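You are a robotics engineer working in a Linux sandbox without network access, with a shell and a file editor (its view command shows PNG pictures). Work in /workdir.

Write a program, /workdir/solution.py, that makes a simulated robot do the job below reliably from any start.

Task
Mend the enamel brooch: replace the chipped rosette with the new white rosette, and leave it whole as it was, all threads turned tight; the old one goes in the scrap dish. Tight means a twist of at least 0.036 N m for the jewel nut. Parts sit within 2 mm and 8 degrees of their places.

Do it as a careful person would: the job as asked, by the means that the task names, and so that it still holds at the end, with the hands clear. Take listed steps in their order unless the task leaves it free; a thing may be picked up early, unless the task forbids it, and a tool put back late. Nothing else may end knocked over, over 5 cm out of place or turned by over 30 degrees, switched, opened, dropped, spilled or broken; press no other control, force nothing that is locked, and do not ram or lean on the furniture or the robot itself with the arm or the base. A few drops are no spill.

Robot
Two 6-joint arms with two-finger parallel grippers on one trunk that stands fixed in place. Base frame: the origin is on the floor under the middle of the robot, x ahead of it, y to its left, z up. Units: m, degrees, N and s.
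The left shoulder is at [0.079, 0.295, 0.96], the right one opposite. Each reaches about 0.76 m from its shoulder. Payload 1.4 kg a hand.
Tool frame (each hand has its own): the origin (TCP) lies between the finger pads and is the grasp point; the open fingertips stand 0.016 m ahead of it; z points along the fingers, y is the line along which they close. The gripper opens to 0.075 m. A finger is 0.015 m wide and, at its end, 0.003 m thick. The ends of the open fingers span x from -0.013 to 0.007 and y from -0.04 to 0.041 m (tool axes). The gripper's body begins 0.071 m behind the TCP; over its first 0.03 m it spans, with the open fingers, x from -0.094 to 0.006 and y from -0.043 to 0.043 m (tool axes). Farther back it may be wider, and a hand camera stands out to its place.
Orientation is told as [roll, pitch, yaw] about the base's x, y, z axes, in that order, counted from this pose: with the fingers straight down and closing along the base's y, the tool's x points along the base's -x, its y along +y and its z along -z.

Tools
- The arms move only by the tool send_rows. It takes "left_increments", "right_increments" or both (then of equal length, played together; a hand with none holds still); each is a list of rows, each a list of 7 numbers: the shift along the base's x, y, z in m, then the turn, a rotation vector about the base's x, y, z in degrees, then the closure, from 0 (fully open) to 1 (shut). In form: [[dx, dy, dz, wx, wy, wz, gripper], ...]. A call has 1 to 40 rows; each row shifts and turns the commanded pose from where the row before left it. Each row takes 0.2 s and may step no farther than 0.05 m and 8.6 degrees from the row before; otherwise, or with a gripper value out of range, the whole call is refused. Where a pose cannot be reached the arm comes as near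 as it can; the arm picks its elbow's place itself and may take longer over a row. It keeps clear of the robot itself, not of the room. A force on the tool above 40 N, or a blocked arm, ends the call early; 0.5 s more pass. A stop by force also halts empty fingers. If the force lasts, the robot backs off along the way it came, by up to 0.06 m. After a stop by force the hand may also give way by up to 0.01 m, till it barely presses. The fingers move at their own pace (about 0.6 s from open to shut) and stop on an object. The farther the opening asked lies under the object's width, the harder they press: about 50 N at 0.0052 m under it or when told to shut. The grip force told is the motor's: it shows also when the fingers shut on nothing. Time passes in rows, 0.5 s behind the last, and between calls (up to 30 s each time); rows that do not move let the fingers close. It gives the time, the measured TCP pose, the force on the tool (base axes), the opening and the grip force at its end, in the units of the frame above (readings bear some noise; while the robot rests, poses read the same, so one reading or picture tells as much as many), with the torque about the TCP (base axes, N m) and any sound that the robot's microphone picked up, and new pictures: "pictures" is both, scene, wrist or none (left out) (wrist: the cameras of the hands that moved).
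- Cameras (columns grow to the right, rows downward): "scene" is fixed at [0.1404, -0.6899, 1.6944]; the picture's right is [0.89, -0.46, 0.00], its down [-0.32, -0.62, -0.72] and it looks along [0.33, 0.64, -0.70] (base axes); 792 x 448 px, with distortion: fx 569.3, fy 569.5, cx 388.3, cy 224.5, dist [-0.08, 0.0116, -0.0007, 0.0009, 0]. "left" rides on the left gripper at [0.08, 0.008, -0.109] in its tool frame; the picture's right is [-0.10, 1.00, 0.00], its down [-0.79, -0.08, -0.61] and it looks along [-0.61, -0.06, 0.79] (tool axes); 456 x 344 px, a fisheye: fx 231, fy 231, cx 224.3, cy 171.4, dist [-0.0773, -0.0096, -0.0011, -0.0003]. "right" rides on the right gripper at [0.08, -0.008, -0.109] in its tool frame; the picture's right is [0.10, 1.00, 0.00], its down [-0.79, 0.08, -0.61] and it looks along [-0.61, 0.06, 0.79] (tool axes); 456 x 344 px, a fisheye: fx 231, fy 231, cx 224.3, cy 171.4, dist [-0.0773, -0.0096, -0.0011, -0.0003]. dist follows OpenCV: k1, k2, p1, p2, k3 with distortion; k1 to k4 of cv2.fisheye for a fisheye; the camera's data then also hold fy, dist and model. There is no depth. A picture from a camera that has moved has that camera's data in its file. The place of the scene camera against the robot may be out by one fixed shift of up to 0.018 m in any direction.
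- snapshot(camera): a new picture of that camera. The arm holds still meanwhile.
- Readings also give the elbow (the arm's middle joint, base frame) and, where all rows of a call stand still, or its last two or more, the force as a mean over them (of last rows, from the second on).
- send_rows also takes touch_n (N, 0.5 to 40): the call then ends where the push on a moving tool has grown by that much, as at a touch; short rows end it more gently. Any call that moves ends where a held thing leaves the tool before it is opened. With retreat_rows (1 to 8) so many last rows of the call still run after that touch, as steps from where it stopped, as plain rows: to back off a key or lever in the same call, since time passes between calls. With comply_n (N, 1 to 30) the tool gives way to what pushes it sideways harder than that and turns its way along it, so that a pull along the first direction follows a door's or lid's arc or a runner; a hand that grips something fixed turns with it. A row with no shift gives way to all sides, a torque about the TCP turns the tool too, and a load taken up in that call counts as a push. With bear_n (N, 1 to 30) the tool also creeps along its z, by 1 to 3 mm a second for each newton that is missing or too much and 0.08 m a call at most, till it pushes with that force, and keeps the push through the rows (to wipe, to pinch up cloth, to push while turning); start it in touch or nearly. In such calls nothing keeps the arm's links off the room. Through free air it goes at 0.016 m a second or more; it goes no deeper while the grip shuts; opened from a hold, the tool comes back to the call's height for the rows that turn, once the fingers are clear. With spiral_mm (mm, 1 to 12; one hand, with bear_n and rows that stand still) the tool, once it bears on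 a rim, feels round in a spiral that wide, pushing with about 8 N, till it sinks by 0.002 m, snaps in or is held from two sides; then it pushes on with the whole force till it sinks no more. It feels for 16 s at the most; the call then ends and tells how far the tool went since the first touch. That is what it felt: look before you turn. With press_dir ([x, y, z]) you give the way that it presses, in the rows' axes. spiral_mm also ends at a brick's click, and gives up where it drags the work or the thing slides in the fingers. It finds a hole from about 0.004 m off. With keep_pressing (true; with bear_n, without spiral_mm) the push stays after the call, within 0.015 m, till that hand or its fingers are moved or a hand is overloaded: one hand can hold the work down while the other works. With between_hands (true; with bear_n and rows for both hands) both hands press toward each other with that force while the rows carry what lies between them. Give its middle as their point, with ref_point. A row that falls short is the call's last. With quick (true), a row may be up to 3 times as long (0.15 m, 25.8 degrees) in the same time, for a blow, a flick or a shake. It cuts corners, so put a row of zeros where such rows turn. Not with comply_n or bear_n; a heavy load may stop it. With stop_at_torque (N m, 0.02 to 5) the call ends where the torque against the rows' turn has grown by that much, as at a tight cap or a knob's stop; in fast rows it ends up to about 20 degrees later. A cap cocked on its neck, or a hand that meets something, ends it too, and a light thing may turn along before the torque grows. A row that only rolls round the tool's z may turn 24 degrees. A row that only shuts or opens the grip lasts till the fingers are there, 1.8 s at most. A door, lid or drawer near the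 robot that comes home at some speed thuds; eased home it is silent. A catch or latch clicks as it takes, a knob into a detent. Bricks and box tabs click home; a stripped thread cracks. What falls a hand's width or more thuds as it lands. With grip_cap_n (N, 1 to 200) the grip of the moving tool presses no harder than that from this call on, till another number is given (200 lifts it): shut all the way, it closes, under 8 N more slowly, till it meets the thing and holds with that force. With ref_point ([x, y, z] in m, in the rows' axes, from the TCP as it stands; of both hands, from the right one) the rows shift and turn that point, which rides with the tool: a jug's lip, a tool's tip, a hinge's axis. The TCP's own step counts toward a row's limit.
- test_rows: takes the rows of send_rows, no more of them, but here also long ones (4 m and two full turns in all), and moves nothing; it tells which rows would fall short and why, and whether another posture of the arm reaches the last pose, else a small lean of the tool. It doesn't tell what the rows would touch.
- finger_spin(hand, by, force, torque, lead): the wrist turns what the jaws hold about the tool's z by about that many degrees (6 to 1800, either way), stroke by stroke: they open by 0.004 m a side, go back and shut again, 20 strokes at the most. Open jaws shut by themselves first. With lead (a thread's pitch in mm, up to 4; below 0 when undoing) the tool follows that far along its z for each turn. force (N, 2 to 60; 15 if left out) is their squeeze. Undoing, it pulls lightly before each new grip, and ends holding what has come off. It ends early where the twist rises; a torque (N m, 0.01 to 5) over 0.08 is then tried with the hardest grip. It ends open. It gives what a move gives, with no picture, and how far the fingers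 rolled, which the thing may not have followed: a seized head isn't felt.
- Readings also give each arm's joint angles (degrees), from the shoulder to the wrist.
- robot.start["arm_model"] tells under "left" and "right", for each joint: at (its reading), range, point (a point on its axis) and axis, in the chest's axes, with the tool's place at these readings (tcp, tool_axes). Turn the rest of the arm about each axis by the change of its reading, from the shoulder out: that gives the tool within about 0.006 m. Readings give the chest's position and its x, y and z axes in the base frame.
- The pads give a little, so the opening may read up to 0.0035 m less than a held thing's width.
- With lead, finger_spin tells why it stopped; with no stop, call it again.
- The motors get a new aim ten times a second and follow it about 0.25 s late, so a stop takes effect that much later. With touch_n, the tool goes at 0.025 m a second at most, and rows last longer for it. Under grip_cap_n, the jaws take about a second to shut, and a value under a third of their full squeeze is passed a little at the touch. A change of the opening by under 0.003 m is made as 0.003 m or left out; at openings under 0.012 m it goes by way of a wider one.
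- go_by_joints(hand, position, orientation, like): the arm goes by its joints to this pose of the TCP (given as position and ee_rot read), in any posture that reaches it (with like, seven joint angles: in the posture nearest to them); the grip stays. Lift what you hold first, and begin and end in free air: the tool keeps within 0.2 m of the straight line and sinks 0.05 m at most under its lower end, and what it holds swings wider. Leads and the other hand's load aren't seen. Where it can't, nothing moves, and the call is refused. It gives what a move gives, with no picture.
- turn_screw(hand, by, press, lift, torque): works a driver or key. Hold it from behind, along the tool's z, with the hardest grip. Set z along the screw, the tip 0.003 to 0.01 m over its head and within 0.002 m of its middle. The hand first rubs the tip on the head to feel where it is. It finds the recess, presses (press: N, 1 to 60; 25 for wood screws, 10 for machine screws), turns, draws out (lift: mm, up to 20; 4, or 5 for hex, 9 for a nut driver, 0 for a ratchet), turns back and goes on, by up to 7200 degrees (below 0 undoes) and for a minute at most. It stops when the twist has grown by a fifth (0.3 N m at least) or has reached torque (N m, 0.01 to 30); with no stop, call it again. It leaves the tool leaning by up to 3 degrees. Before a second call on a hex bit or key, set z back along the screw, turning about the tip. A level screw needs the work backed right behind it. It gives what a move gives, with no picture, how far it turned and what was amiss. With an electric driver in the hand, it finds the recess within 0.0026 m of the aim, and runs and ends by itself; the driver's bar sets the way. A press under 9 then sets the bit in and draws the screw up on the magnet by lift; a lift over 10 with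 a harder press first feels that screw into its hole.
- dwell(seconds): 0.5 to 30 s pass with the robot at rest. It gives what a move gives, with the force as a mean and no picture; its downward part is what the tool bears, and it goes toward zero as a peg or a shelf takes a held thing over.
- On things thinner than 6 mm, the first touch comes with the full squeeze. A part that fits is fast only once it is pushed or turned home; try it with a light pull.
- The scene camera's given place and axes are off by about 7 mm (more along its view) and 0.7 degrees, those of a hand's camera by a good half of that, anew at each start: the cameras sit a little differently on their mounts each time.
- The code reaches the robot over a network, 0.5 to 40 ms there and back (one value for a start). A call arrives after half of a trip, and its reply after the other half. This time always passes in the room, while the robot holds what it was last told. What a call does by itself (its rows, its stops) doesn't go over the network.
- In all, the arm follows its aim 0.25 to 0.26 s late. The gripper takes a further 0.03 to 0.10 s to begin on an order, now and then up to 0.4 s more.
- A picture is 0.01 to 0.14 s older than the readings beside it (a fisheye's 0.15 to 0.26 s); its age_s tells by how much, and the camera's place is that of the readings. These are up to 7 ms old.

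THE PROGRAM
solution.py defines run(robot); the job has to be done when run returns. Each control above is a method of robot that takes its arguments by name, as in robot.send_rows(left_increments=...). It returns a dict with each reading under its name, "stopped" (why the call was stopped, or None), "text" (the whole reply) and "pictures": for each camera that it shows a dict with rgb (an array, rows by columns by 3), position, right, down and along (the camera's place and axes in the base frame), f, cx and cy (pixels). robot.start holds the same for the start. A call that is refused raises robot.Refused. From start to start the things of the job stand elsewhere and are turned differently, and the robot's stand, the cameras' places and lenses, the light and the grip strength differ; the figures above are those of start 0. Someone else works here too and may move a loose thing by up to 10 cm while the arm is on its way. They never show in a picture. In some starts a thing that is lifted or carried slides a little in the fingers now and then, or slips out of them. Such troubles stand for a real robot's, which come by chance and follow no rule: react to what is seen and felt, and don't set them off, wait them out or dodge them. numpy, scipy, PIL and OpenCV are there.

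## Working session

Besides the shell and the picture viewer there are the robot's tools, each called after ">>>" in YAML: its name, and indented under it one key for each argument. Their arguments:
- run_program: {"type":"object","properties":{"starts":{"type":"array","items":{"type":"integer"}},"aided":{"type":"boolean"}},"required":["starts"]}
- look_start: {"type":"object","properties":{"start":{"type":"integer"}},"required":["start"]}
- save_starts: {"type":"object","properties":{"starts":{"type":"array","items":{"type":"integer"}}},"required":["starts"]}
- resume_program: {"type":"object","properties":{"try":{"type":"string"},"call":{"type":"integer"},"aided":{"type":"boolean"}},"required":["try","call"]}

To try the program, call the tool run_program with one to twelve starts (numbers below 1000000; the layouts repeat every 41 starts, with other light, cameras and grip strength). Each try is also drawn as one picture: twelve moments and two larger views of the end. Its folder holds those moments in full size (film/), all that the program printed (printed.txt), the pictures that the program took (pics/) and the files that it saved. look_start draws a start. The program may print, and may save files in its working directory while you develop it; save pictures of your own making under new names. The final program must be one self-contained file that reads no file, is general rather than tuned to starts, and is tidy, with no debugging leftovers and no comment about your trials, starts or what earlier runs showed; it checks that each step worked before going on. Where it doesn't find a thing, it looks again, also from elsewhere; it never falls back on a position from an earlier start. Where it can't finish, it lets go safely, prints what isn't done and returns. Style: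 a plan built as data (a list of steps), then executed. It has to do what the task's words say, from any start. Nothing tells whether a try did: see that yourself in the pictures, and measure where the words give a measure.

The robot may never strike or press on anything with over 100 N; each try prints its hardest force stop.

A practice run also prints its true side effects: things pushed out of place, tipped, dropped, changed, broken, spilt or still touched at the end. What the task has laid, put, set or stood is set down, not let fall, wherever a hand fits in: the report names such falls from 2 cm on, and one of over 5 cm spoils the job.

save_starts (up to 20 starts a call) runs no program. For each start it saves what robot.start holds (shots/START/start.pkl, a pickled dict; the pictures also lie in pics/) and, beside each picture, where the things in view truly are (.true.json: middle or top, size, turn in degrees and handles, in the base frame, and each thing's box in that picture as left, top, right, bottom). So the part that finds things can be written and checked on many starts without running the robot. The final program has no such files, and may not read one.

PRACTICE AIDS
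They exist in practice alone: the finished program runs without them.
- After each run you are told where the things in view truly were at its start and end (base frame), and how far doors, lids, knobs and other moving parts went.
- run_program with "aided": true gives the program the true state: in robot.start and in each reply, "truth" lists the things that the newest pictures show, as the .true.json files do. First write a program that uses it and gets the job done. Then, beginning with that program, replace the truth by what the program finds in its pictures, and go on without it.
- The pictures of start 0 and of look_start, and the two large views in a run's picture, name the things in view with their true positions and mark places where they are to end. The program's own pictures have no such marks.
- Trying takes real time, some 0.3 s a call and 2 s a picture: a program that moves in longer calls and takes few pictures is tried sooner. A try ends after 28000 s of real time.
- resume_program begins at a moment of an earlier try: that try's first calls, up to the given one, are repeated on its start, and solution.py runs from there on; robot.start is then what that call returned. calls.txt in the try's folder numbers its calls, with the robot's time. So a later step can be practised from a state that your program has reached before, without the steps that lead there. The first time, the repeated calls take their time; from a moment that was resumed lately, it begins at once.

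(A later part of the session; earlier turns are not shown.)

```bash
cd /workdir; ls; cat build.sh; wc -l src/*; cat src/a_base.py src/b_pic.py
```

```text
__pycache__
an1.py
an2.py
an3.py
an4.py
ba.py
body.py
body_unscrew.py
build.sh
cam.py
d1.py
d2.py
edges.py
exp_common.py
explore_lib.py
kin.py
lib.py
lp.py
m1.py
m2.py
mont.py
my
pics
plot.py
r1.py
r2.py
rect.py
replay.py
runs
shots
solution.py
src
start0
survey.py
t1.py
t2.py
t3.py
t4.py
t5.py
t6.py
#!/bin/bash
cd /workdir; cat src/[a-y]_*.py "$@" src/z_dev.py > solution.py; cat src/[a-y]_*.py > lib.py; python3 -m py_compile solution.py
   78 src/a_base.py
  171 src/b_pic.py
  132 src/c_board.py
  356 src/d_arm.py
  158 src/e_parts.py
  611 src/f_job.py
   68 src/z_dev.py
 1574 total
"""Mend the enamel brooch: swap the chipped rosette for the new one and screw the jewel nut tight.

The arm's readings are too coarse for a 3 mm post, so all places are given in the frame of the
brooch board (origin on the mat under the post, x away from the robot, z up), and the hand camera
measures the hand against that board. Lengths are in metres, angles in degrees.
"""
import cv2
import numpy as np
from scipy.spatial.transform import Rotation


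class Trouble(Exception):
    """A step could not be done."""


# ---------------------------------------------------------------- rigid motions

UP = np.array([0., 0., 1.])
FINGERS_DOWN = np.diag([-1., 1., -1.])


def pose(R=np.eye(3), p=(0, 0, 0)):
    T = np.eye(4)
    T[:3, :3], T[:3, 3] = R, p
    return T


def inv(T):
    return pose(T[:3, :3].T, -T[:3, :3].T @ T[:3, 3])


def apply(T, points):
    return np.asarray(points) @ T[:3, :3].T + T[:3, 3]


def shift(x=0., y=0., z=0.):
    return pose(p=(x, y, z))


def turn(axis, degrees):
    return pose(Rotation.from_euler(axis, degrees, degrees=True).as_matrix())


def rotvec(R):
    return Rotation.from_matrix(R[:3, :3]).as_rotvec()


def twist(d):
    """The small motion [shift, rotation vector in radians] as a pose."""
    return pose(Rotation.from_rotvec(d[3:]).as_matrix(), d[:3])


def untwist(T):
    return np.r_[T[:3, 3], rotvec(T)]


def wrap(angle, period=360.):
    return (angle + period / 2) % period - period / 2


def yaw_of(T):
    return np.degrees(np.arctan2(T[1, 0] - T[0, 1], T[0, 0] + T[1, 1]))


def tilt_of(T):
    return np.degrees(np.arccos(np.clip(T[2, 2], -1, 1)))


def unit(v):
    return v / (np.linalg.norm(v, axis=-1, keepdims=True) + 1e-12)


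def ring(angles):
    """Level unit vectors at these angles (radians)."""
    angles = np.asarray(angles, float)
    return np.stack([np.cos(angles), np.sin(angles), 0 * angles], -1)


# ---------------------------------------------------------------- pictures

class Picture:
    """A picture of a fisheye hand camera. `camera` is its pose in the board's frame, once known."""

    def __init__(self, data, opening):
        self.rgb = data["rgb"].astype(np.float32)
        self.focal = np.array([data["f"], data.get("fy", data["f"])])
        self.middle = np.array([data["cx"], data["cy"]])
        self.dist = np.asarray(data["dist"], float)
        self.opening = opening
        self.camera = None
        self.hidden = np.zeros(self.rgb.shape[:2], bool)      # by the hand
        self.covered = self.hidden                            # the board, by the things on it

    def _bend(self, t):
        k, t2 = self.dist, t * t
        return 1 + t2 * (k[0] + t2 * (k[1] + t2 * (k[2] + t2 * k[3])))

    def project(self, camera, points):
        c = apply(inv(camera), points)
        r = np.hypot(c[..., 0], c[..., 1]) + 1e-12
        t = np.arctan2(r, c[..., 2])
        bent = np.where(t < 1.5, t * self._bend(t), 9.)
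        return c[..., :2] * (bent / r)[..., None] * self.focal + self.middle

    def rays(self, pixels):
        m = (np.asarray(pixels, float) - self.middle) / self.focal
        d = np.hypot(m[..., 0], m[..., 1]) + 1e-12
        t = d
        for _ in range(12):
            t = np.minimum(d / self._bend(t), 1.5)
        return np.concatenate([m * (np.sin(t) / d)[..., None], np.cos(t)[..., None]], -1)

    def on_plane(self, camera, rays, z=0.):
        d = rays @ camera[:3, :3].T
        return camera[:2, 3] + d[..., :2] * ((camera[2, 3] - z) / np.maximum(-d[..., 2], 1e-3))[..., None]

    def sample(self, image, pixels, how=cv2.INTER_CUBIC):
        pixels = np.asarray(pixels, np.float32)
        return cv2.remap(image, pixels[..., 0], pixels[..., 1], how)

    def shows(self, pixels, covered=False):
        size = np.array(self.hidden.shape[::-1])
        ij = np.clip(np.round(pixels).astype(int), 0, size - 1)
        return ~(self.hidden | covered)[ij[..., 1], ij[..., 0]]

    def outline(self, camera, points):
        """Mask of the pixels that the convex body with these corners covers."""
        t = np.linspace(0, 1, 4)[:, None, None, None]
        points = (points[None, :, None] * t + points[None, None, :] * (1 - t)).reshape(-1, 3)
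        mask = np.zeros(self.hidden.shape, np.uint8)
        hull = cv2.convexHull(np.round(self.project(camera, points)).astype(np.int32))
        return cv2.fillConvexPoly(mask, hull, 1) > 0

    def hide_hand(self, mount, margin):
        """Marks the gripper and the dark rim of the lens as showing nothing of the scene."""
        v, u = np.indices(self.hidden.shape)
        mask = np.hypot(u - self.middle[0], v - self.middle[1]) > .98 * self.focal[0]
        mask |= v > self.project(mount, np.array([.008, 0, -.062]))[1]
        for side in (1, -1):
            for body in FINGER_BODIES:
                mask |= self.outline(mount, (body + [0, self.opening / 2, 0]) * [1, side, 1])
        self.hidden = grow(mask, margin)
        self.hidden[:4] = self.hidden[-4:] = self.hidden[:, :4] = self.hidden[:, -4:] = True

    def edge_normals(self, camera, points, outward, along):
        """Where these edge points lie in the picture, and the picture's direction across each edge."""
        uv = self.project(camera, points)
        n = unit((self.project(camera, points + 1e-4 * along) - uv)[:, ::-1] * [1, -1])
        side = ((self.project(camera, points + 1e-4 * outward) - uv) * n).sum(1)
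        return uv, n * np.where(side < 0, -1, 1)[:, None]

    def slopes(self, image, uv, n, reach):
        """The image's rise across each edge, at half-pixel steps up to `reach` pixels to either side."""
        s = np.arange(-reach - 1.5, reach + 1.51, .5)
        across, along = n[:, None] * s[None, :, None], n[:, ::-1] * [1, -1]
        profile = sum(self.sample(image, (uv + k * along)[:, None] + across) for k in (-.8, 0, .8)) / 3
        return s[2:-2], profile[:, 4:] - profile[:, :-4]

    def jacobian(self, camera, points, n):
        """How far the points move along n (pixels) when the camera is moved by a small twist."""
        uv = self.project(camera, points)
        g = np.stack([((self.project(camera, points + 1e-6 * e) - uv) * n).sum(1) for e in np.eye(3)], 1) / 1e-6
        return -np.hstack([g, np.cross(points, g)])

    def balance(self, grey_points):
        """Takes out the colour cast and evens the brightness, by points that are known to be grey."""
        pixels = self.project(self.camera, grey_points)
        pixels = pixels[self.shows(pixels, self.covered)]
        if len(pixels) > 10:
            grey = np.median(self.sample(self.rgb, pixels[None])[0], 0)
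            self.rgb = self.rgb * (np.sqrt(100 * grey.mean()) / grey).astype(np.float32)

    def warmth(self):
        """Near 0 for what is grey or white, over 0.2 for wood and gold."""
        soft = cv2.GaussianBlur(self.rgb, (0, 0), .8)
        return (soft[..., 0] - soft[..., 2]) / (soft[..., 0] + soft[..., 2] + 10)


def grow(mask, pixels):
    kernel = cv2.getStructuringElement(cv2.MORPH_ELLIPSE, (2 * pixels + 1,) * 2)
    return cv2.dilate(mask.astype(np.uint8), kernel) > 0


def peaks(steps, slopes):
    """Place and height of the steepest rise in each row; the height is 0 where there is no peak."""
    rows, k = np.arange(len(slopes)), np.argmax(slopes[:, 1:-1], 1) + 1
    a, b, c = slopes[rows, k - 1], slopes[rows, k], slopes[rows, k + 1]
    place = steps[k] + .25 * np.clip((a - c) / np.minimum(a - 2 * b + c, -1e-6), -2, 2)
    return place, np.where((b >= a) & (b >= c), b, 0)


def robust_step(A, r, weights, scale, prior, pull):
    """Solves A x = r without heeding outliers, against the prior (x + pull)' prior (x + pull)."""
    x = np.zeros(A.shape[1])
    for _ in range(6):
        w = weights / (1 + ((r - A @ x) / scale) ** 2)
        H = A.T @ (A * w[:, None])
        x = np.linalg.solve(H + prior, A.T @ (w * r) - prior @ pull)
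    return x, H


# ---------------------------------------------------------------- the camera's place on the hand

# One finger in the tool's frame, with y counted from its gripping face.
FINGER_BODIES = [
    np.array([[.0065, 0, .0154], [.0065, .003, .0154], [-.006, 0, .0154], [.0055, .0078, -.010],
              [.0055, 0, -.010], [-.027, 0, -.010]]),
    np.array([[.0055, .0078, -.010], [.0055, 0, -.010], [-.027, 0, -.010], [.0055, .034, -.072],
              [.0055, 0, -.072], [-.09, 0, -.072]])]


def finger_edges(opening):
    """Points on the outline of both fingers, with the outward and the lengthwise direction."""
    z, t = np.linspace(.0124, -.0306, 22), np.linspace(0, 1, 16)
    back = np.c_[0 * z + .0055, np.interp(z, [-.0306, -.0102, .0124], [.01607, .0076, .00358]), z]
    face = np.c_[-.0065 - .03 * t, np.interp(t, [0, .35, 1], [-.0002, -.0003, .0008]), .0139 - .036 * t]
    points = np.vstack([back, face, [.0064, .0013, .0154]]) + [0, opening / 2, 0]
    outward = np.repeat([[0, 1., 0], [0, -1, 0], [1, 0, 0]], [22, 16, 1], 0)
    along = np.repeat([[0, .3, -1], [-.6, 0, -.72], [0, 1, 0]], [22, 16, 1], 0)
    return [np.vstack([a, a * [1, -1, 1]]) for a in (points, outward, along)]


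def calibrate_mount(pictures, nominal):
    """The camera's pose in the tool's frame, from the outline of the fingers, and its uncertainty."""
    def contrast(picture, mount, reach):
        points, outward, along = finger_edges(picture.opening)
        uv, n = picture.edge_normals(mount, points, outward, along)
        steps, slopes = picture.slopes(picture.rgb, uv, n, reach)
        return picture.jacobian(mount, points, n), steps, np.linalg.norm(slopes, axis=2)

    line = np.arange(-.013, .0131, .001)
    shifts = np.stack(np.meshgrid(line, line, line), -1).reshape(-1, 3)
    score = -.5 * (shifts ** 2).sum(1) / .0035 ** 2
    for picture in pictures:
        A, steps, slopes = contrast(picture, nominal, 22)
        edge = np.tanh(slopes / 25) - np.tanh(np.roll(slopes, 6, 1) / 25)
        k = np.clip(np.round((shifts @ A[:, :3].T - steps[0]) * 2).astype(int), 0, len(steps) - 1)
        score += edge[np.arange(len(A)), k].sum(1)
    mount = shift(*shifts[np.argmax(score)]) @ nominal
    prior = np.diag([1 / .0035 ** 2] * 3 + [1 / .005 ** 2] * 3) * .5 ** 2
    for reach, scale in ((4, 1.5), (3, .8), (2, .5), (2, .3), (2, .3)):
        found = [contrast(picture, mount, reach) for picture in pictures]
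        r, height = np.hstack([peaks(steps, slopes) for _, steps, slopes in found])
        weights = (height > 9) * height ** 2 / (height ** 2 + 25 ** 2)
        x, H = robust_step(np.vstack([f[0] for f in found]), r, weights, scale, prior, untwist(mount @ inv(nominal)))
        mount = twist(x) @ mount
    return mount, .5 * np.sqrt(np.trace(np.linalg.inv(H + prior)[:3, :3]))
```

```bash
cd /workdir; cat src/c_board.py src/d_arm.py
```

```text
# ---------------------------------------------------------------- the board

MAT = np.array([.104, .244])            # half sizes of the grey mat
BOARD = np.array([.1093, .2497])        # half sizes of the wooden board under it
PEGS = np.array([[-.04, .17], [.05, .095], [.05, .17], [-.04, .095]])
PEG_RADIUS, PEG_HEIGHT = .012, .008
BLOCK, BLOCK_HEIGHT = .024, .024        # half size and height of the block that holds the brooch
MAT_POINTS = np.array([[x, y, 0] for x in np.linspace(-.09, .09, 7) for y in np.linspace(-.22, .22, 15)])
BENCH_HEIGHTS = (.76, .72, .80, .68, .84)

# Colour mixes in which the edges of the mat, the board, a peg and the block are clean steps.
EDGE_MIXES = np.array([[1, 0, -.55], [0, -1, 0], [1, 0, -1], [1, 0, -1]], np.float32)
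EDGE_WEIGHTS = np.array([1, 1, 2, 1.5])
EDGE_BLUR = np.array([-.45, .3, .2, .1])    # pixels by which blur shifts these edges


def board_edges(eye):
    """Points on the board's edges as seen from `eye`: place, rising side, direction and kind."""
    found = []

    def line(a, b, rising, kind, count):
        t = (np.arange(count)[:, None] + .5) / count
        a, b = np.array(a, float), np.array(b, float)
        found.append((a + t * (b - a), np.tile(rising, (count, 1)), np.tile(unit(b - a), (count, 1)), [kind] * count))

    for s in (1, -1):
        for (x, y), z, kind in ((MAT, 0, 0), (BOARD, -.0013, 1)):
            if s * eye[0] < x:
                line((s * x, -y, z), (s * x, y, z), (s, 0, 0), kind, 80)
            if s * eye[1] < y:
                line((-x, s * y, z), (x, s * y, z), (0, s, 0), kind, 34)
        if s * eye[0] > .06:
            line((s * BLOCK, -.022, 0), (s * BLOCK, .022, 0), (-s, 0, 0), 3, 20)
        if s * eye[1] > .06:
            line((-.022, s * BLOCK, 0), (.022, s * BLOCK, 0), (0, -s, 0), 3, 20)
    for peg in PEGS:
        away = np.arctan2(peg[1] - eye[1], peg[0] - eye[0])
        for angles, z in ((np.linspace(-1.4, 1.4, 16), PEG_HEIGHT), (np.pi + np.linspace(-1.3, 1.3, 6), 0)):
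            u = ring(away + angles)
            found.append((np.r_[peg, z] + PEG_RADIUS * u, -u, np.cross(UP, u), [2] * len(u)))
    return [np.concatenate(column) for column in zip(*found)]


def track_board(picture, camera, guess, spread):
    """Refines the camera's pose on the board's edges, given a guess and its covariance.

    Returns the pose, its information matrix and the share of the edge points that agree with it.
    """
    images = [picture.rgb @ mix for mix in EDGE_MIXES]
    noise = .6
    prior = np.linalg.inv(spread) * noise ** 2
    for reach, scale in ((7, 3), (5, 1.5), (3, 1), (2, .6), (2, .35), (1.5, .25)):
        points, rising, along, kind = board_edges(camera[:3, 3])
        uv, n = picture.edge_normals(camera, points, rising, along)
        seen = picture.shows(uv, picture.covered) & ((kind != 1) | (reach < 4))
        r, height = np.zeros((2, len(uv)))
        for k in np.unique(kind[seen]):
            these = seen & (kind == k)
            r[these], height[these] = peaks(*picture.slopes(images[k], uv[these], n[these], reach))
        r -= EDGE_BLUR[kind]
        good = height > np.where(kind == 3, 8, 12)
        if good.sum() < 25:
            return guess, np.zeros((6, 6)), 0.
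        A = picture.jacobian(camera, points[good], n[good])
        x, H = robust_step(A, r[good], EDGE_WEIGHTS[kind[good]], scale, prior, untwist(camera @ inv(guess)))
        camera = twist(x) @ camera
    agree = np.zeros(len(uv), bool)
    agree[good] = np.abs(r[good] - A @ x) < .7
    shares = [agree[seen].mean()] + [agree[seen & (kind == 2)].mean() + .2] * int((seen & (kind == 2)).sum() > 15)
    picture.dbg = (uv, seen, agree, kind)
    return camera, H / noise ** 2, min(shares)


def pull_to_mat(picture, guess, start):
    """Draws a rough camera pose (`start` metres off) onto the mat's border and the pegs."""
    warmth = cv2.GaussianBlur(np.clip(picture.warmth(), 0, .28), (0, 0), .7)
    border = (warmth < .14) & grow(warmth >= .14, 1) & ~picture.hidden
    uv = np.argwhere(border)[:, ::-1].astype(float)
    n = unit(np.stack([cv2.Sobel(warmth, cv2.CV_32F, *d)[border] for d in ((1, 0), (0, 1))], 1))
    rays, beside = picture.rays(uv), picture.rays(uv + n)
    sides, half = np.array([[-1., 0], [1, 0], [0, -1], [0, 1]]), np.repeat(MAT, 2)
    at_eye = np.eye(6)
    at_eye[:3, 3:] = -np.cross(np.eye(3), guess[:3, 3]).T
    prior = at_eye.T @ np.diag([1 / .02 ** 2] * 3 + [1 / .08 ** 2] * 3) @ at_eye
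    camera = guess
    for tolerance in np.geomspace(start, .002, 10):
        at = picture.on_plane(camera, rays)
        step = picture.on_plane(camera, beside) - at
        facing, k = unit(step), np.argmax(step @ sides.T, 1)
        rising = sides[k]
        off = (at * rising).sum(1) - half[k]
        good = ((facing * rising).sum(1) > .9) & (np.abs(off) < 2 * tolerance)
        good &= (np.abs(at) < MAT + 2 * tolerance).all(1) & (np.linalg.norm(step, axis=1) < .008)
        points = np.c_[at - off[:, None] * rising, 0 * off]
        radial = picture.on_plane(camera, rays, PEG_HEIGHT / 2)[:, None] - PEGS[:3]
        miss = np.linalg.norm(radial + unit(facing)[:, None] * PEG_RADIUS, axis=2)
        j = np.argmin(miss, 1)
        on_peg = (miss.min(1) < 2 * tolerance + .003) & ~good
        points[on_peg] = np.c_[PEGS[j] - facing * PEG_RADIUS, 0 * off + PEG_HEIGHT / 2][on_peg]
        rising = np.where(on_peg[:, None], facing, rising)
        off = np.where(on_peg, np.maximum(miss.min(1) - .002, 0), off)
        good |= on_peg
        if good.sum() < 30:
            break
        rising = np.c_[rising, 0 * off][good]
        q, across = picture.edge_normals(camera, points[good], rising, np.cross(UP, rising))
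        A, w = picture.jacobian(camera, points[good], across), 1 / (1 + (off[good] / tolerance) ** 2) ** 2
        r = ((uv[good] - q) * across).sum(1)
        x, _ = robust_step(A, r, w, 1e3, prior * (tolerance / .001) ** 2, untwist(camera @ inv(guess)))
        camera = twist(x) @ camera
    return camera


def board_guesses(picture, camera):
    """Likely poses of the board in the frame in which the camera's pose is given, the best first."""
    cell, band = .006, .024
    grey = np.where(picture.warmth() < .14, 1., -1.).astype(np.float32) * ~picture.hidden
    x, y = np.meshgrid(np.arange(-.1, 1.1, cell), np.arange(-.8, .8, cell), indexing="ij")
    u = np.stack(np.meshgrid(*[np.arange(-50, 51) * cell] * 2, indexing="ij"), -1)
    found = []
    for height in BENCH_HEIGHTS:
        top = picture.sample(grey, picture.project(camera, np.stack([x, y, 0 * x + height], -1)), cv2.INTER_LINEAR)
        for yaw in range(-90, 90, 5):
            outside = (np.abs(u @ turn("z", yaw)[:2, :2]) - MAT).max(-1)
            template = np.select([outside < -band, outside < 0, outside < band], [.3, 1, -1.3], 0).astype(np.float32)
            score = cv2.filter2D(top, -1, template, borderType=cv2.BORDER_CONSTANT)
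            best = np.unravel_index(np.argmax(score), score.shape)
            found.append((score[best] * (1 - abs(height - BENCH_HEIGHTS[0])), x[best], y[best], height, yaw))
    found.sort(reverse=True)
    return [shift(*f[1:4]) @ turn("z", f[4] + flip) for f in found[:6] for flip in (0, 180)]


# ---------------------------------------------------------------- one arm

JOINTS = [0, 1, 3, 4, 5, 6]                             # the third of the seven readings is no joint
FRICTION = np.array([.4, 1.3, .7, .7, .85, .7])         # how far a joint trails its command
PULSE = np.array([.75, 2.0, 1.0, 1.15, 1.35, 1.05])     # the short push that just moves a joint
BACKLASH = np.array([.15, .06, .06, .06, .08, .06])      # play between a motor and its link
TIP = np.array([0., 0., .016])                          # between the fingertips, in the tool's frame
OPENING = .075


def grip_pose(point, yaw, lean=0.):
    """The tool's pose with its fingertips about `point`, leaning toward the camera's side."""
    return shift(*point) @ turn("z", yaw) @ turn("y", -lean) @ pose(FINGERS_DOWN) @ shift(*-TIP)


def hand_yaw(tool):
    return yaw_of(tool @ pose(FINGERS_DOWN))


class Arm:
    """Moves one arm by its joints against their friction, and tracks where it truly is on the board."""

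    def __init__(self, robot, side):
        self.robot, self.side = robot, side
        start, model = robot.start, robot.start["arm_model"][side]
        chest = pose(np.array(start["chest axes"]).T, start["chest position"])
        self.zero, self.limits = np.array(model["at"])[JOINTS], np.array(model["range"], float)[JOINTS]
        self.limits += np.array([[5, -5], [5, -5], [16, -5], [3, -3], [4, -4], [4, -4]])
        self.pivots = apply(chest, np.array(model["point"])[JOINTS])
        self.axes = unit(np.array(model["axis"])[JOINTS] @ chest[:3, :3].T)
        self.home = chest @ pose(Rotation.from_matrix(np.array(model["tool_axes"]).T).as_matrix(), model["tcp"])
        self.q = self.read_joints(start)
        self.reading, self.command, self.closure = start, self.q.copy(), 0.
        self.pulse = np.array([PULSE, PULSE])           # learnt, for turning forward and backward
        self.friction = np.array([FRICTION, FRICTION])
        self.base = np.eye(4)                           # the robot's base in the board's frame
        self.offset, self.play = np.zeros((2, 6))       # true joint angle less its reading
        self.doubt = None                               # covariance of base, offset and play
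        data = start["pictures"][side]
        axes = Rotation.from_matrix(np.array([data["right"], data["down"], data["along"]]).T)
        self.nominal_mount = inv(self.forward(self.q)) @ pose(axes.as_matrix(), data["position"])
        self.mount = self.nominal_mount
        self.finger_pictures = [Picture(data, self.opening)]

    # -- kinematics

    def chain(self, q):
        """The tool's pose at these joint angles, and each joint's twist."""
        T, twists = np.eye(4), []
        for axis, pivot, angle in zip(self.axes, self.pivots, np.radians(q - self.zero)):
            a, p = T[:3, :3] @ axis, apply(T, pivot)
            twists.append([p[1] * a[2] - p[2] * a[1], p[2] * a[0] - p[0] * a[2], p[0] * a[1] - p[1] * a[0], *a])
            R = cv2.Rodrigues(axis * angle)[0]
            T = T @ pose(R, pivot - R @ pivot)
        return T @ self.home, np.array(twists).T

    def forward(self, q):
        return self.chain(q)[0]

    def rates(self, q, point):
        """Motion of a point of the tool (metres) and the tool's turn (radians), per degree of each joint."""
        T, twists = self.chain(q)
        linear = twists[:3] + np.cross(twists[3:].T, apply(T, point)).T
        return T, np.radians(np.vstack([linear, twists[3:]]))

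    def read_joints(self, reading):
        """The joint angles, made finer with the help of the tool's pose."""
        q = np.array(reading[self.side + "_joint angles"])[JOINTS]
        T, J = self.rates(q, np.zeros(3))
        R = Rotation.from_euler("xyz", reading[self.side + "_ee_rot"], degrees=True).as_matrix() @ FINGERS_DOWN
        miss = np.r_[reading[self.side + "_position"] - T[:3, 3], rotvec(R @ T[:3, :3].T)]
        w = np.repeat([1e4, 1e3], 3)
        A = np.vstack([J * w[:, None], np.eye(6) / .06])
        return q + np.linalg.lstsq(A, np.r_[miss * w, np.zeros(6)], rcond=None)[0]

    def solve(self, target, near=None):
        """Joint readings at which the tool truly has this pose on the board, or None."""
        target = inv(self.base) @ target
        q = (self.q if near is None else near) + self.offset
        for _ in range(25):
            T, J = self.rates(q, np.zeros(3))
            miss = np.r_[target[:3, 3] - T[:3, 3], rotvec(target @ inv(T))]
            if np.abs(miss).max() < 1e-5:
                q = q - self.offset
                q[5] = wrap(q[5])
                return q if self.margin(q) >= 0 else None
            q = q + np.clip(np.linalg.solve(J.T @ J + 1e-10 * np.eye(6), J.T @ miss), -20, 20)
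            q[2] = max(q[2], 5)
        return None

    def heading(self, point):
        """The direction in which the arm stretches out to a point of the board."""
        x, y, _ = point - apply(self.base, self.pivots[0])
        return np.degrees(np.arctan2(y, x))

    def ease(self, targets):
        """How many degrees the joints keep from their limits at these poses; negative if one is out of reach."""
        q, least = self.q, np.inf
        for target in targets:
            q = self.solve(target, q)
            if q is None:
                return -1.
            least = min(least, q[2] - self.limits[2, 0], 3 * self.margin(q))
        return least

    def margin(self, q):
        return min((q - self.limits[:, 0]).min(), (self.limits[:, 1] - q).min())

    @property
    def tool(self):
        """The tool's true pose on the board."""
        return self.base @ self.forward(self.q + self.offset + self.play)

    @property
    def tip(self):
        return apply(self.tool, TIP)

    @property
    def opening(self):
        return self.reading[self.side + "_gripper_width"]

    # -- readings and pictures

    def note(self, reading):
        """Takes in a reply of the robot: the play follows the motors, and doubt grows with the way gone."""
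        q = self.read_joints(reading)
        moved, self.q, self.reading = q - self.q, q, reading
        moved = moved * (np.abs(moved) > .05)
        self.play = np.clip(self.play - moved, np.minimum(self.play, -BACKLASH), np.maximum(self.play, BACKLASH))
        if self.doubt is not None:
            kept = np.exp(-np.abs(moved) / .5)
            self.play = np.where(kept < .3, np.clip(self.play, -BACKLASH, BACKLASH), self.play)
            keep = np.r_[np.ones(12), kept]
            growth = np.r_[np.zeros(6), .002 * np.abs(moved), .15 ** 2 * (1 - kept ** 2) + .02 ** 2]
            self.doubt = self.doubt * np.outer(keep, keep) + np.diag(growth)

    def jostled(self):
        """Allows for the loose board having been shifted by the hand."""
        self.doubt = self.doubt + np.diag(np.r_[.001, .001, 0, 0, 0, .008, np.zeros(12)] ** 2)

    def snapshot(self):
        picture = Picture(self.robot.snapshot(camera=self.side)["pictures"][self.side], self.opening)
        picture.hide_hand(self.mount, 4)
        return picture

    def camera_rates(self):
        """The camera's twist on the board per unit of base, offset and play."""
        twists = self.chain(self.q + self.offset + self.play)[1]
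        turns = self.base[:3, :3] @ twists[3:]
        joints = np.radians(np.vstack([self.base[:3, :3] @ twists[:3] + np.cross(self.base[:3, 3], turns.T).T, turns]))
        return np.hstack([np.eye(6), joints, joints])

    def register(self, picture):
        """Finds the board in a picture and corrects the arm's model by it. Tells whether that worked."""
        guess, J = self.tool @ self.mount, self.camera_rates()
        spread = J @ self.doubt @ J.T + np.diag([1e-4 ** 2] * 3 + [5e-4 ** 2] * 3)
        sure = np.sqrt(np.trace(spread[3:, 3:])) < .02
        best = None
        for start in (0, .012, .03) if sure else (.03, .012):
            camera = pull_to_mat(picture, guess, start) if start else guess
            result = track_board(picture, camera, guess, spread * (4 if start else 1))
            best = result if best is None or result[2] > best[2] else best
            if best[2] > .72:
                break
        camera, information, picture.share = best
        picture.camera = guess
        if picture.share < .55:
            return False
        prior = np.linalg.inv(self.doubt)
        gain = self.doubt @ J.T @ np.linalg.inv(spread)
        picture.jump = untwist(inv(guess @ inv(self.mount)) @ camera @ inv(self.mount))
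        for _ in range(3):
            x = gain @ untwist(camera @ inv(self.tool @ self.mount))
            self.base = twist(x[:6]) @ self.base
            self.offset, self.play = self.offset + x[6:12], self.play + x[12:]
        self.doubt = np.linalg.inv(prior + J.T @ information @ J)
        picture.camera = self.tool @ self.mount
        picture.doubt = J @ self.doubt @ J.T
        return True

    def find_board(self, picture):
        """Looks for the board anywhere in the picture."""
        best = (0, None)
        for board in board_guesses(picture, self.forward(self.q) @ self.mount):
            self.start_tracking(inv(board))
            self.register(picture)
            best = max(best, (picture.share, board), key=lambda b: b[0])
            if picture.share > .8:
                return True
        self.start_tracking(inv(best[1]))
        return self.register(picture) and picture.share > .65

    def relocate(self, picture):
        """Finds the board near where it was or, failing that, anywhere; the arm's own errors stay known."""
        known = self.base, self.offset, self.play, self.doubt
        self.doubt = self.doubt + np.diag(np.r_[.02, .02, 0, 0, 0, .1, np.zeros(12)] ** 2)
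        if self.register(picture) and picture.share > .65 or self.find_board(picture):
            return True
        self.base, self.offset, self.play, self.doubt = known
        return False

    def calibrate(self):
        """Measures the camera's place on the hand again, with one more picture of the fingers."""
        self.finger_pictures.append(self.snapshot())
        self.mount, u = calibrate_mount(self.finger_pictures, self.nominal_mount)
        self.doubt = self.doubt + np.diag(np.r_[np.zeros(6), [.3] * 6, np.zeros(6)] ** 2)
        log("mount", (self.mount - self.nominal_mount)[:3, 3] * 1e3, u * 1e3)

    def start_tracking(self, base):
        self.base, self.offset, self.play = base, np.zeros(6), np.zeros(6)
        self.doubt = np.diag(np.r_[.03, .03, .03, .006, .006, .1, [2.] * 6, [.15] * 6] ** 2)

    # -- moving

    def send(self, commands, **options):
        """Runs through these joint commands, one row each (more where a row would be too long)."""
        rows, last = [], self.forward(self.command)
        for q in commands:
            T = self.forward(q)
            step = np.r_[T[:3, 3] - last[:3, 3], np.degrees(rotvec(T @ inv(last)))]
            parts = int(max(np.linalg.norm(step[:3]) / .048, np.linalg.norm(step[3:]) / 8.4)) + 1
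            rows += [[*map(float, step / parts), float(self.closure)]] * parts
            last = T
        for i in range(0, len(rows), 40):
            reply = self.robot.send_rows(**{self.side + "_increments": rows[i:i + 40]}, **options)
            self.note(reply)
            if reply["stopped"] or "out of reach" in reply["text"]:
                self.command = self.q.copy()
                return False
        self.command = np.array(commands[-1], float)
        return True

    @property
    def bias(self):
        """Command less angle at which a joint is driven neither way."""
        return (self.friction[0] - self.friction[1]) / 2

    def lead(self, direction):
        """What to add to the commands so that joints moving in this direction don't trail."""
        return self.bias + np.clip(direction, -1, 1) * self.friction.mean(0)

    def follow(self, path, free=True, **options):
        """Moves through these joint angles, a row each, leading every joint by its friction."""
        path, start = np.array(path), self.q
        steps = np.diff(np.vstack([start, path]), axis=0)
        commands = [q + self.lead(step / .08) for q, step in zip(path, steps)]
        done = self.send(commands + [commands[-1], path[-1] + self.bias], **options)
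        if done and free:
            for j in np.flatnonzero((np.abs(steps[-2:]).min(0) > .08) & (np.abs(path[-1] - start) > 1.5)):
                short = (path[-1, j] - self.q[j]) * np.sign(steps[-1, j])
                self.friction[int(steps[-1, j] < 0), j] += .4 * np.clip(short, -1, 1)
            self.friction = np.clip(self.friction, .2 * FRICTION, 2 * FRICTION)
        return done

    def line(self, target, speed=.02, point=TIP):
        """Joint angles that take a point of the tool straight to where the target pose has it, or None."""
        start = self.base @ self.forward(self.q + self.offset)
        a, b = apply(start, point), apply(target, point)
        ahead = self.heading((a + b) / 2)
        spin = wrap(hand_yaw(target) - ahead) - wrap(hand_yaw(start) - ahead)
        rest = rotvec(inv(turn("z", spin) @ start) @ target)
        count = int(1.25 * max(np.linalg.norm(b - a) / speed, (abs(spin) + np.degrees(np.linalg.norm(rest))) / 6.5)) + 2
        path, q = [], self.q
        for t in np.arange(1, count + 1) / count:
            t -= .1 * np.sin(2 * np.pi * t)
            R = (turn("z", t * spin) @ start @ twist(np.r_[0, 0, 0, t * rest]))[:3, :3]
            q = self.solve(pose(R, a + t * (b - a) - R @ point), q)
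            if q is None:
                return None
            path.append(q)
        return path

    def go(self, target, speed=.02, free=True, point=TIP, **options):
        path = self.line(target, speed, point)
        if path is None:
            end = self.solve(target)
            if end is None:
                raise Trouble("the place is out of the arm's reach")
            path = np.linspace(self.q, end, int(np.abs(end - self.q).max() / 5) + 4)[1:]
        return self.follow(path, free, **options)

    def nudge(self, change, free=True, harder=0.):
        """Turns joints by small angles with one short push each. Tells which of them stuck."""
        active, way = np.abs(change) > .035, (change < 0).astype(int)
        start, joints = self.q, np.arange(6)
        push = np.sign(change) * (self.pulse[way, joints] + 1.25 * np.abs(change) + harder)
        rest = start + change * active + self.bias
        self.send([np.where(active, start + self.bias + push, rest), rest])
        stuck = active & (np.abs(self.q - start) < np.maximum(.04, .25 * np.abs(change)))
        if free:
            short = np.clip((change - (self.q - start)) * np.sign(change), -.5, .35)
            self.pulse[way, joints] += active * (.7 * short + .05 * stuck)
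            self.pulse = np.clip(self.pulse, .3 * PULSE, 2.2 * PULSE)
        return stuck

    def miss(self, target, point=TIP):
        """Shift of a point of the tool, and turn of the tool, that are still needed."""
        tool = self.tool
        return np.r_[apply(target, point) - apply(tool, point), np.degrees(rotvec(target @ inv(tool)))]

    def is_near(self, target, across, height, angle=1.5, point=TIP):
        miss = np.abs(self.miss(target, point))
        return np.hypot(*miss[:2]) < across and miss[2] < height and miss[3:].max() < angle

    def creep(self, target, across, height, angle=1., point=TIP, free=True, stride=.004, tries=6):
        """Nudges the tool to the target, a short stride up or down at a time. Gives up where it is blocked."""
        tolerance = np.array([across, across, height, angle, angle, angle])
        harder, stalls = np.zeros(6), 0
        for _ in range(tries + int(abs(self.miss(target, point)[2]) / stride * 1.5)):
            if self.is_near(target, across, height, angle, point):
                return True
            miss = self.miss(target, point)
            miss[2] = np.clip(miss[2], -stride * (np.hypot(*miss[:2]) < across + .0015), stride)
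            J = self.rates(self.q + self.offset, point)[1]
            J = np.vstack([self.base[:3, :3] @ J[:3], np.degrees(self.base[:3, :3] @ J[3:])])
            change = fewest_joints(J / tolerance[:, None], miss / tolerance)
            slack = np.clip(self.play + np.sign(change) * BACKLASH, -2 * BACKLASH, 2 * BACKLASH)
            before = self.tip[2]
            stuck = self.nudge(np.clip(change + slack * (slack * change > 0), -2, 2), free, harder)
            if not free:
                harder = np.minimum((harder + .15 * PULSE) * stuck, .4 * PULSE)
                stalls = (stalls + 1) * (miss[2] < -height and self.tip[2] - before > .3 * miss[2])
                if stalls == 3:
                    break
        return False

    def set_opening(self, width):
        self.closure = float(np.clip(1 - width / OPENING, 0, 1))
        if abs(width - self.opening) > .002:
            self.send([self.command] * 2)

    def shut(self, squeeze):
        self.closure = 1.
        self.send([self.command] * 4, grip_cap_n=squeeze)

    def park(self):
        """Moves the hand out of the other arm's way."""
        self.base, self.offset, self.play = np.eye(4), np.zeros(6), np.zeros(6)
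        self.go(grip_pose([.27, 1.05 * self.pivots[0, 1], self.tip[2]], 0))


def fewest_joints(J, miss):
    """Joint changes that cancel most of the miss; each joint used costs its own scatter."""
    best = (np.inf, None)
    for code in range(1, 64):
        used = (code >> np.arange(6)) & 1 > 0
        A = J[:, used]
        x = np.linalg.solve(A.T @ A + .3 * np.eye(A.shape[1]), A.T @ miss)
        cost = ((A @ x - miss) ** 2).sum() + (A ** 2).sum(0) @ (.07 ** 2 + (.15 * x) ** 2)
        if cost < best[0]:
            change = np.zeros(6)
            change[used] = x
            best = (cost, change)
    return best[1]
```

```bash
cd /workdir; cat src/e_parts.py
```

```text
# ---------------------------------------------------------------- what the things look like

CELL = .002
GRID = np.stack(np.meshgrid(np.arange(-.2, .14, CELL), np.arange(-.35, .35, CELL), indexing="ij"), -1)


def top_view(picture, image, z, covered):
    """An image as seen from above on the plane at height z, and which of its cells truly show."""
    pixels = picture.project(picture.camera, np.dstack([GRID, np.full(GRID.shape[:2], z)]))
    return picture.sample(image, pixels, cv2.INTER_LINEAR), picture.shows(pixels, covered).astype(np.float32)


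def mean_over(region, top, seen):
    """The mean of what shows in this region round each cell, and the share of the region that shows."""
    region = region.astype(np.float32) / region.sum()
    total, share = (cv2.filter2D(a, -1, region, borderType=cv2.BORDER_CONSTANT) for a in (top * seen, seen))
    return total / np.maximum(share, .05), share


def patch(half):
    return np.stack(np.meshgrid(*[np.arange(-int(half / CELL), int(half / CELL) + 1) * CELL] * 2, indexing="ij"), -1)


class Shape:
    """A thing with an outline. Its frame has the origin under its middle."""

    radius = height = face = 0.         # `face` is the height of its coloured surface
    period = 360.                       # the turn after which it looks the same
    mix = (1, 0, -1)                    # a colour mix that rises across its outline
    tint, least_tint = mix, 0           # a colour mix in which it stands out from other things

    def edges(self, eye):
        """Points of the outline, the direction in which the colour mix rises, and the edge's direction."""
        raise NotImplementedError

    def corners(self):
        rim = 1.05 * self.radius * ring(np.arange(10) * np.pi / 5)
        return np.vstack([rim, rim + self.height * UP])

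    def fit(self, picture, guess, sigma, covered, reach=4):
        """Refines a pose on the outline. Gives the pose and the share of the edge points that agree."""
        image, T, swell = picture.rgb @ np.array(self.mix, np.float32), guess, 0.
        prior = np.diag(1 / np.r_[sigma[:3], np.radians(sigma[3:]), .4] ** 2) * .5 ** 2
        for reach, scale in ((reach, reach / 2), (3, 1), (2, .6), (2, .4), (1.5, .3)):
            camera = inv(T) @ picture.camera
            points, rising, along = self.edges(camera[:3, 3])
            uv, n = picture.edge_normals(camera, points, rising, along)
            seen = picture.shows(uv, covered)
            if seen.sum() < 8:
                return guess, 0.
            r, rise = peaks(*picture.slopes(image, uv[seen] + swell * n[seen], n[seen], reach))
            good = rise > 10
            A = np.c_[-picture.jacobian(camera, points[seen], n[seen]), np.ones(len(r))]
            weights = good * rise ** 2 / (rise ** 2 + 20 ** 2)
            x, _ = robust_step(A, r, weights, scale, prior, np.r_[untwist(inv(guess) @ T), swell])
            T, swell = T @ twist(x[:6]), swell + x[6]
        agree = good & (np.abs(r - A @ x) < .8) & (abs(swell) < 1.2)
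        picture.dbg = (uv[seen], n[seen], r, agree, swell)
        return T, agree.sum() / max(seen.sum(), .4 * len(seen))

    def fit_any_turn(self, picture, guess, sigma, covered):
        turns = np.array([0, .25, -.25, .5]) * self.period if self.period < 360 else [0]
        fits = [self.fit(picture, guess @ turn("z", angle), sigma, covered, 5) for angle in turns]
        return max(fits, key=lambda found: found[1])

    def likely_places(self, picture, covered, count=5):
        """Rays from the camera toward the spots that have most nearly this thing's colour and size."""
        top, seen = top_view(picture, picture.rgb @ np.array(self.tint, np.float32), self.face + .004, covered)
        r = np.linalg.norm(patch(self.radius + .012), axis=-1)
        inside, share = mean_over(r < .9 * self.radius, top, seen)
        score = (inside - mean_over((r > self.radius + .002) & (r < self.radius + .011), top, seen)[0]) * (share > .6)
        for _ in range(count):
            best = np.unravel_index(np.argmax(score), score.shape)
            if score[best] > self.least_tint:
                yield np.r_[GRID[best], self.face + .004] - picture.camera[:3, 3]
            score[np.linalg.norm(GRID - GRID[best], axis=-1) < self.radius + .004] = 0


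class Rosette(Shape):
    height, face, least_tint = .0056, .0037, 15

    def __init__(self, radius, petals, mix, tint):
        self.radius, self.petals, self.period, self.mix, self.tint = radius, petals, 360 / petals, mix, tint
        self.middle = radius / (1 + np.sin(np.pi / petals))     # of the round end of a petal

    def edges(self, eye):
        petal, angle = np.meshgrid(np.arange(self.petals) * 2 * np.pi / self.petals, np.linspace(-1.35, 1.35, 9))
        u = ring((petal + angle).ravel())
        points = self.middle * ring(petal.ravel()) + (self.radius - self.middle - .0006) * u + self.face * UP
        return points, -u, np.cross(UP, u)


class Nut(Shape):
    radius, height, face = .007, .012, .009
    tint, least_tint = (1, -1.3, 0), 35
    circles = np.array([[.0068, 0], [.0068, .006], [.0036, .012]])      # radius and height

    def edges(self, eye):
        u = ring(np.arange(28) * np.pi / 14)
        rings = self.circles[:, :1, None] * u + self.circles[:, 1:, None] * UP
        shadow = eye + (rings - eye) * eye[2] / (eye[2] - rings[..., 2:])
        return rings[np.argmax((shadow * u).sum(-1), 0), np.arange(len(u))], -u, np.cross(UP, u)


class Back(Shape):
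    """The brooch's back, told by its two leaves. Its origin is where the first rosette lies."""

    mix = (-.6, 1, -.4)
    leaf = np.array([[-.0155, .005], [-.0252, .0063], [-.0343, .0147], [-.0393, .0276], [-.0257, .0267],
                     [-.0142, .0208], [-.0105, .0125]])

    def edges(self, eye):
        t = np.linspace(.15, .85, 5)[:, None, None]
        a, b = self.leaf[:-1], self.leaf[1:]
        points = np.c_[(a + t * (b - a)).reshape(-1, 2), np.full(5 * len(a), -.001)]
        along = np.c_[np.tile(unit(b - a), (5, 1)), np.zeros(5 * len(a))]
        return [np.vstack([v, v * [1, -1, 1]]) for v in (points, np.cross(along, UP), along)]

    def corners(self):
        half = np.c_[np.vstack([self.leaf, [[.006, .016], [.016, .006]]]), np.zeros(len(self.leaf) + 2)]
        return np.vstack([half, half * [1, -1, 1]])


class Dish(Shape):
    half, height, floor = np.array([.05, .055]), .018, .004

    def corners(self):
        return np.array([[x * self.half[0], y * self.half[1], z]
                         for x in (-1, 1) for y in (-1, 1) for z in (0, self.height)])

    def find(self, picture, covered):
        """The likeliest pose of the shiny dish, whose rim is busy and whose floor is plain, and its score."""
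        grey = np.log(cv2.GaussianBlur(picture.rgb[..., 1], (0, 0), .6) + 20)
        top, seen = top_view(picture, grey, .009, covered | grow(picture.warmth() > .2, 2))
        seen = cv2.erode(seen, np.ones((3, 3)))
        slope = [cv2.Sobel(top, cv2.CV_32F, *d) / 8 for d in ((0, 1), (1, 0))]
        busy = np.minimum(np.hypot(*slope), .08)
        best = (0, None)
        for yaw in range(-90, 90, 6):
            axes = turn("z", yaw)[:2, :2]
            u = patch(.08) @ axes
            floor, share = mean_over((np.abs(u) < self.half - .018).all(-1), busy, seen)
            score = (share > .4) * 1.
            for k in (0, 1):
                across = np.minimum(np.abs(slope[0] * axes[0, k] + slope[1] * axes[1, k]), .08).astype(np.float32)
                for s in (1, -1):
                    side = (np.abs(s * u[..., k] - self.half[k] + .003) < .0045) & (np.abs(u[..., 1 - k]) < .043)
                    rim, share = mean_over(side, across, seen)
                    score *= np.where(share > .3, np.maximum(rim - floor, 0), .006) ** .25
            cell = np.unravel_index(np.argmax(score), score.shape)
            best = max(best, (score[cell], shift(*GRID[cell]) @ turn("z", yaw)), key=lambda b: b[0])
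        return best[1], best[0]


WHITE = Rosette(.029, 8, (0, .2, .8), (0, .2, .8))
PINK = Rosette(.0219, 6, (.5, -1, .5), (.3, -1, .7))
YELLOW = Rosette(.0148, 6, (0, 1, -1), (-.3, 1, -.9))
NUT, BACK, DISH = Nut(), Back(), Dish()
```

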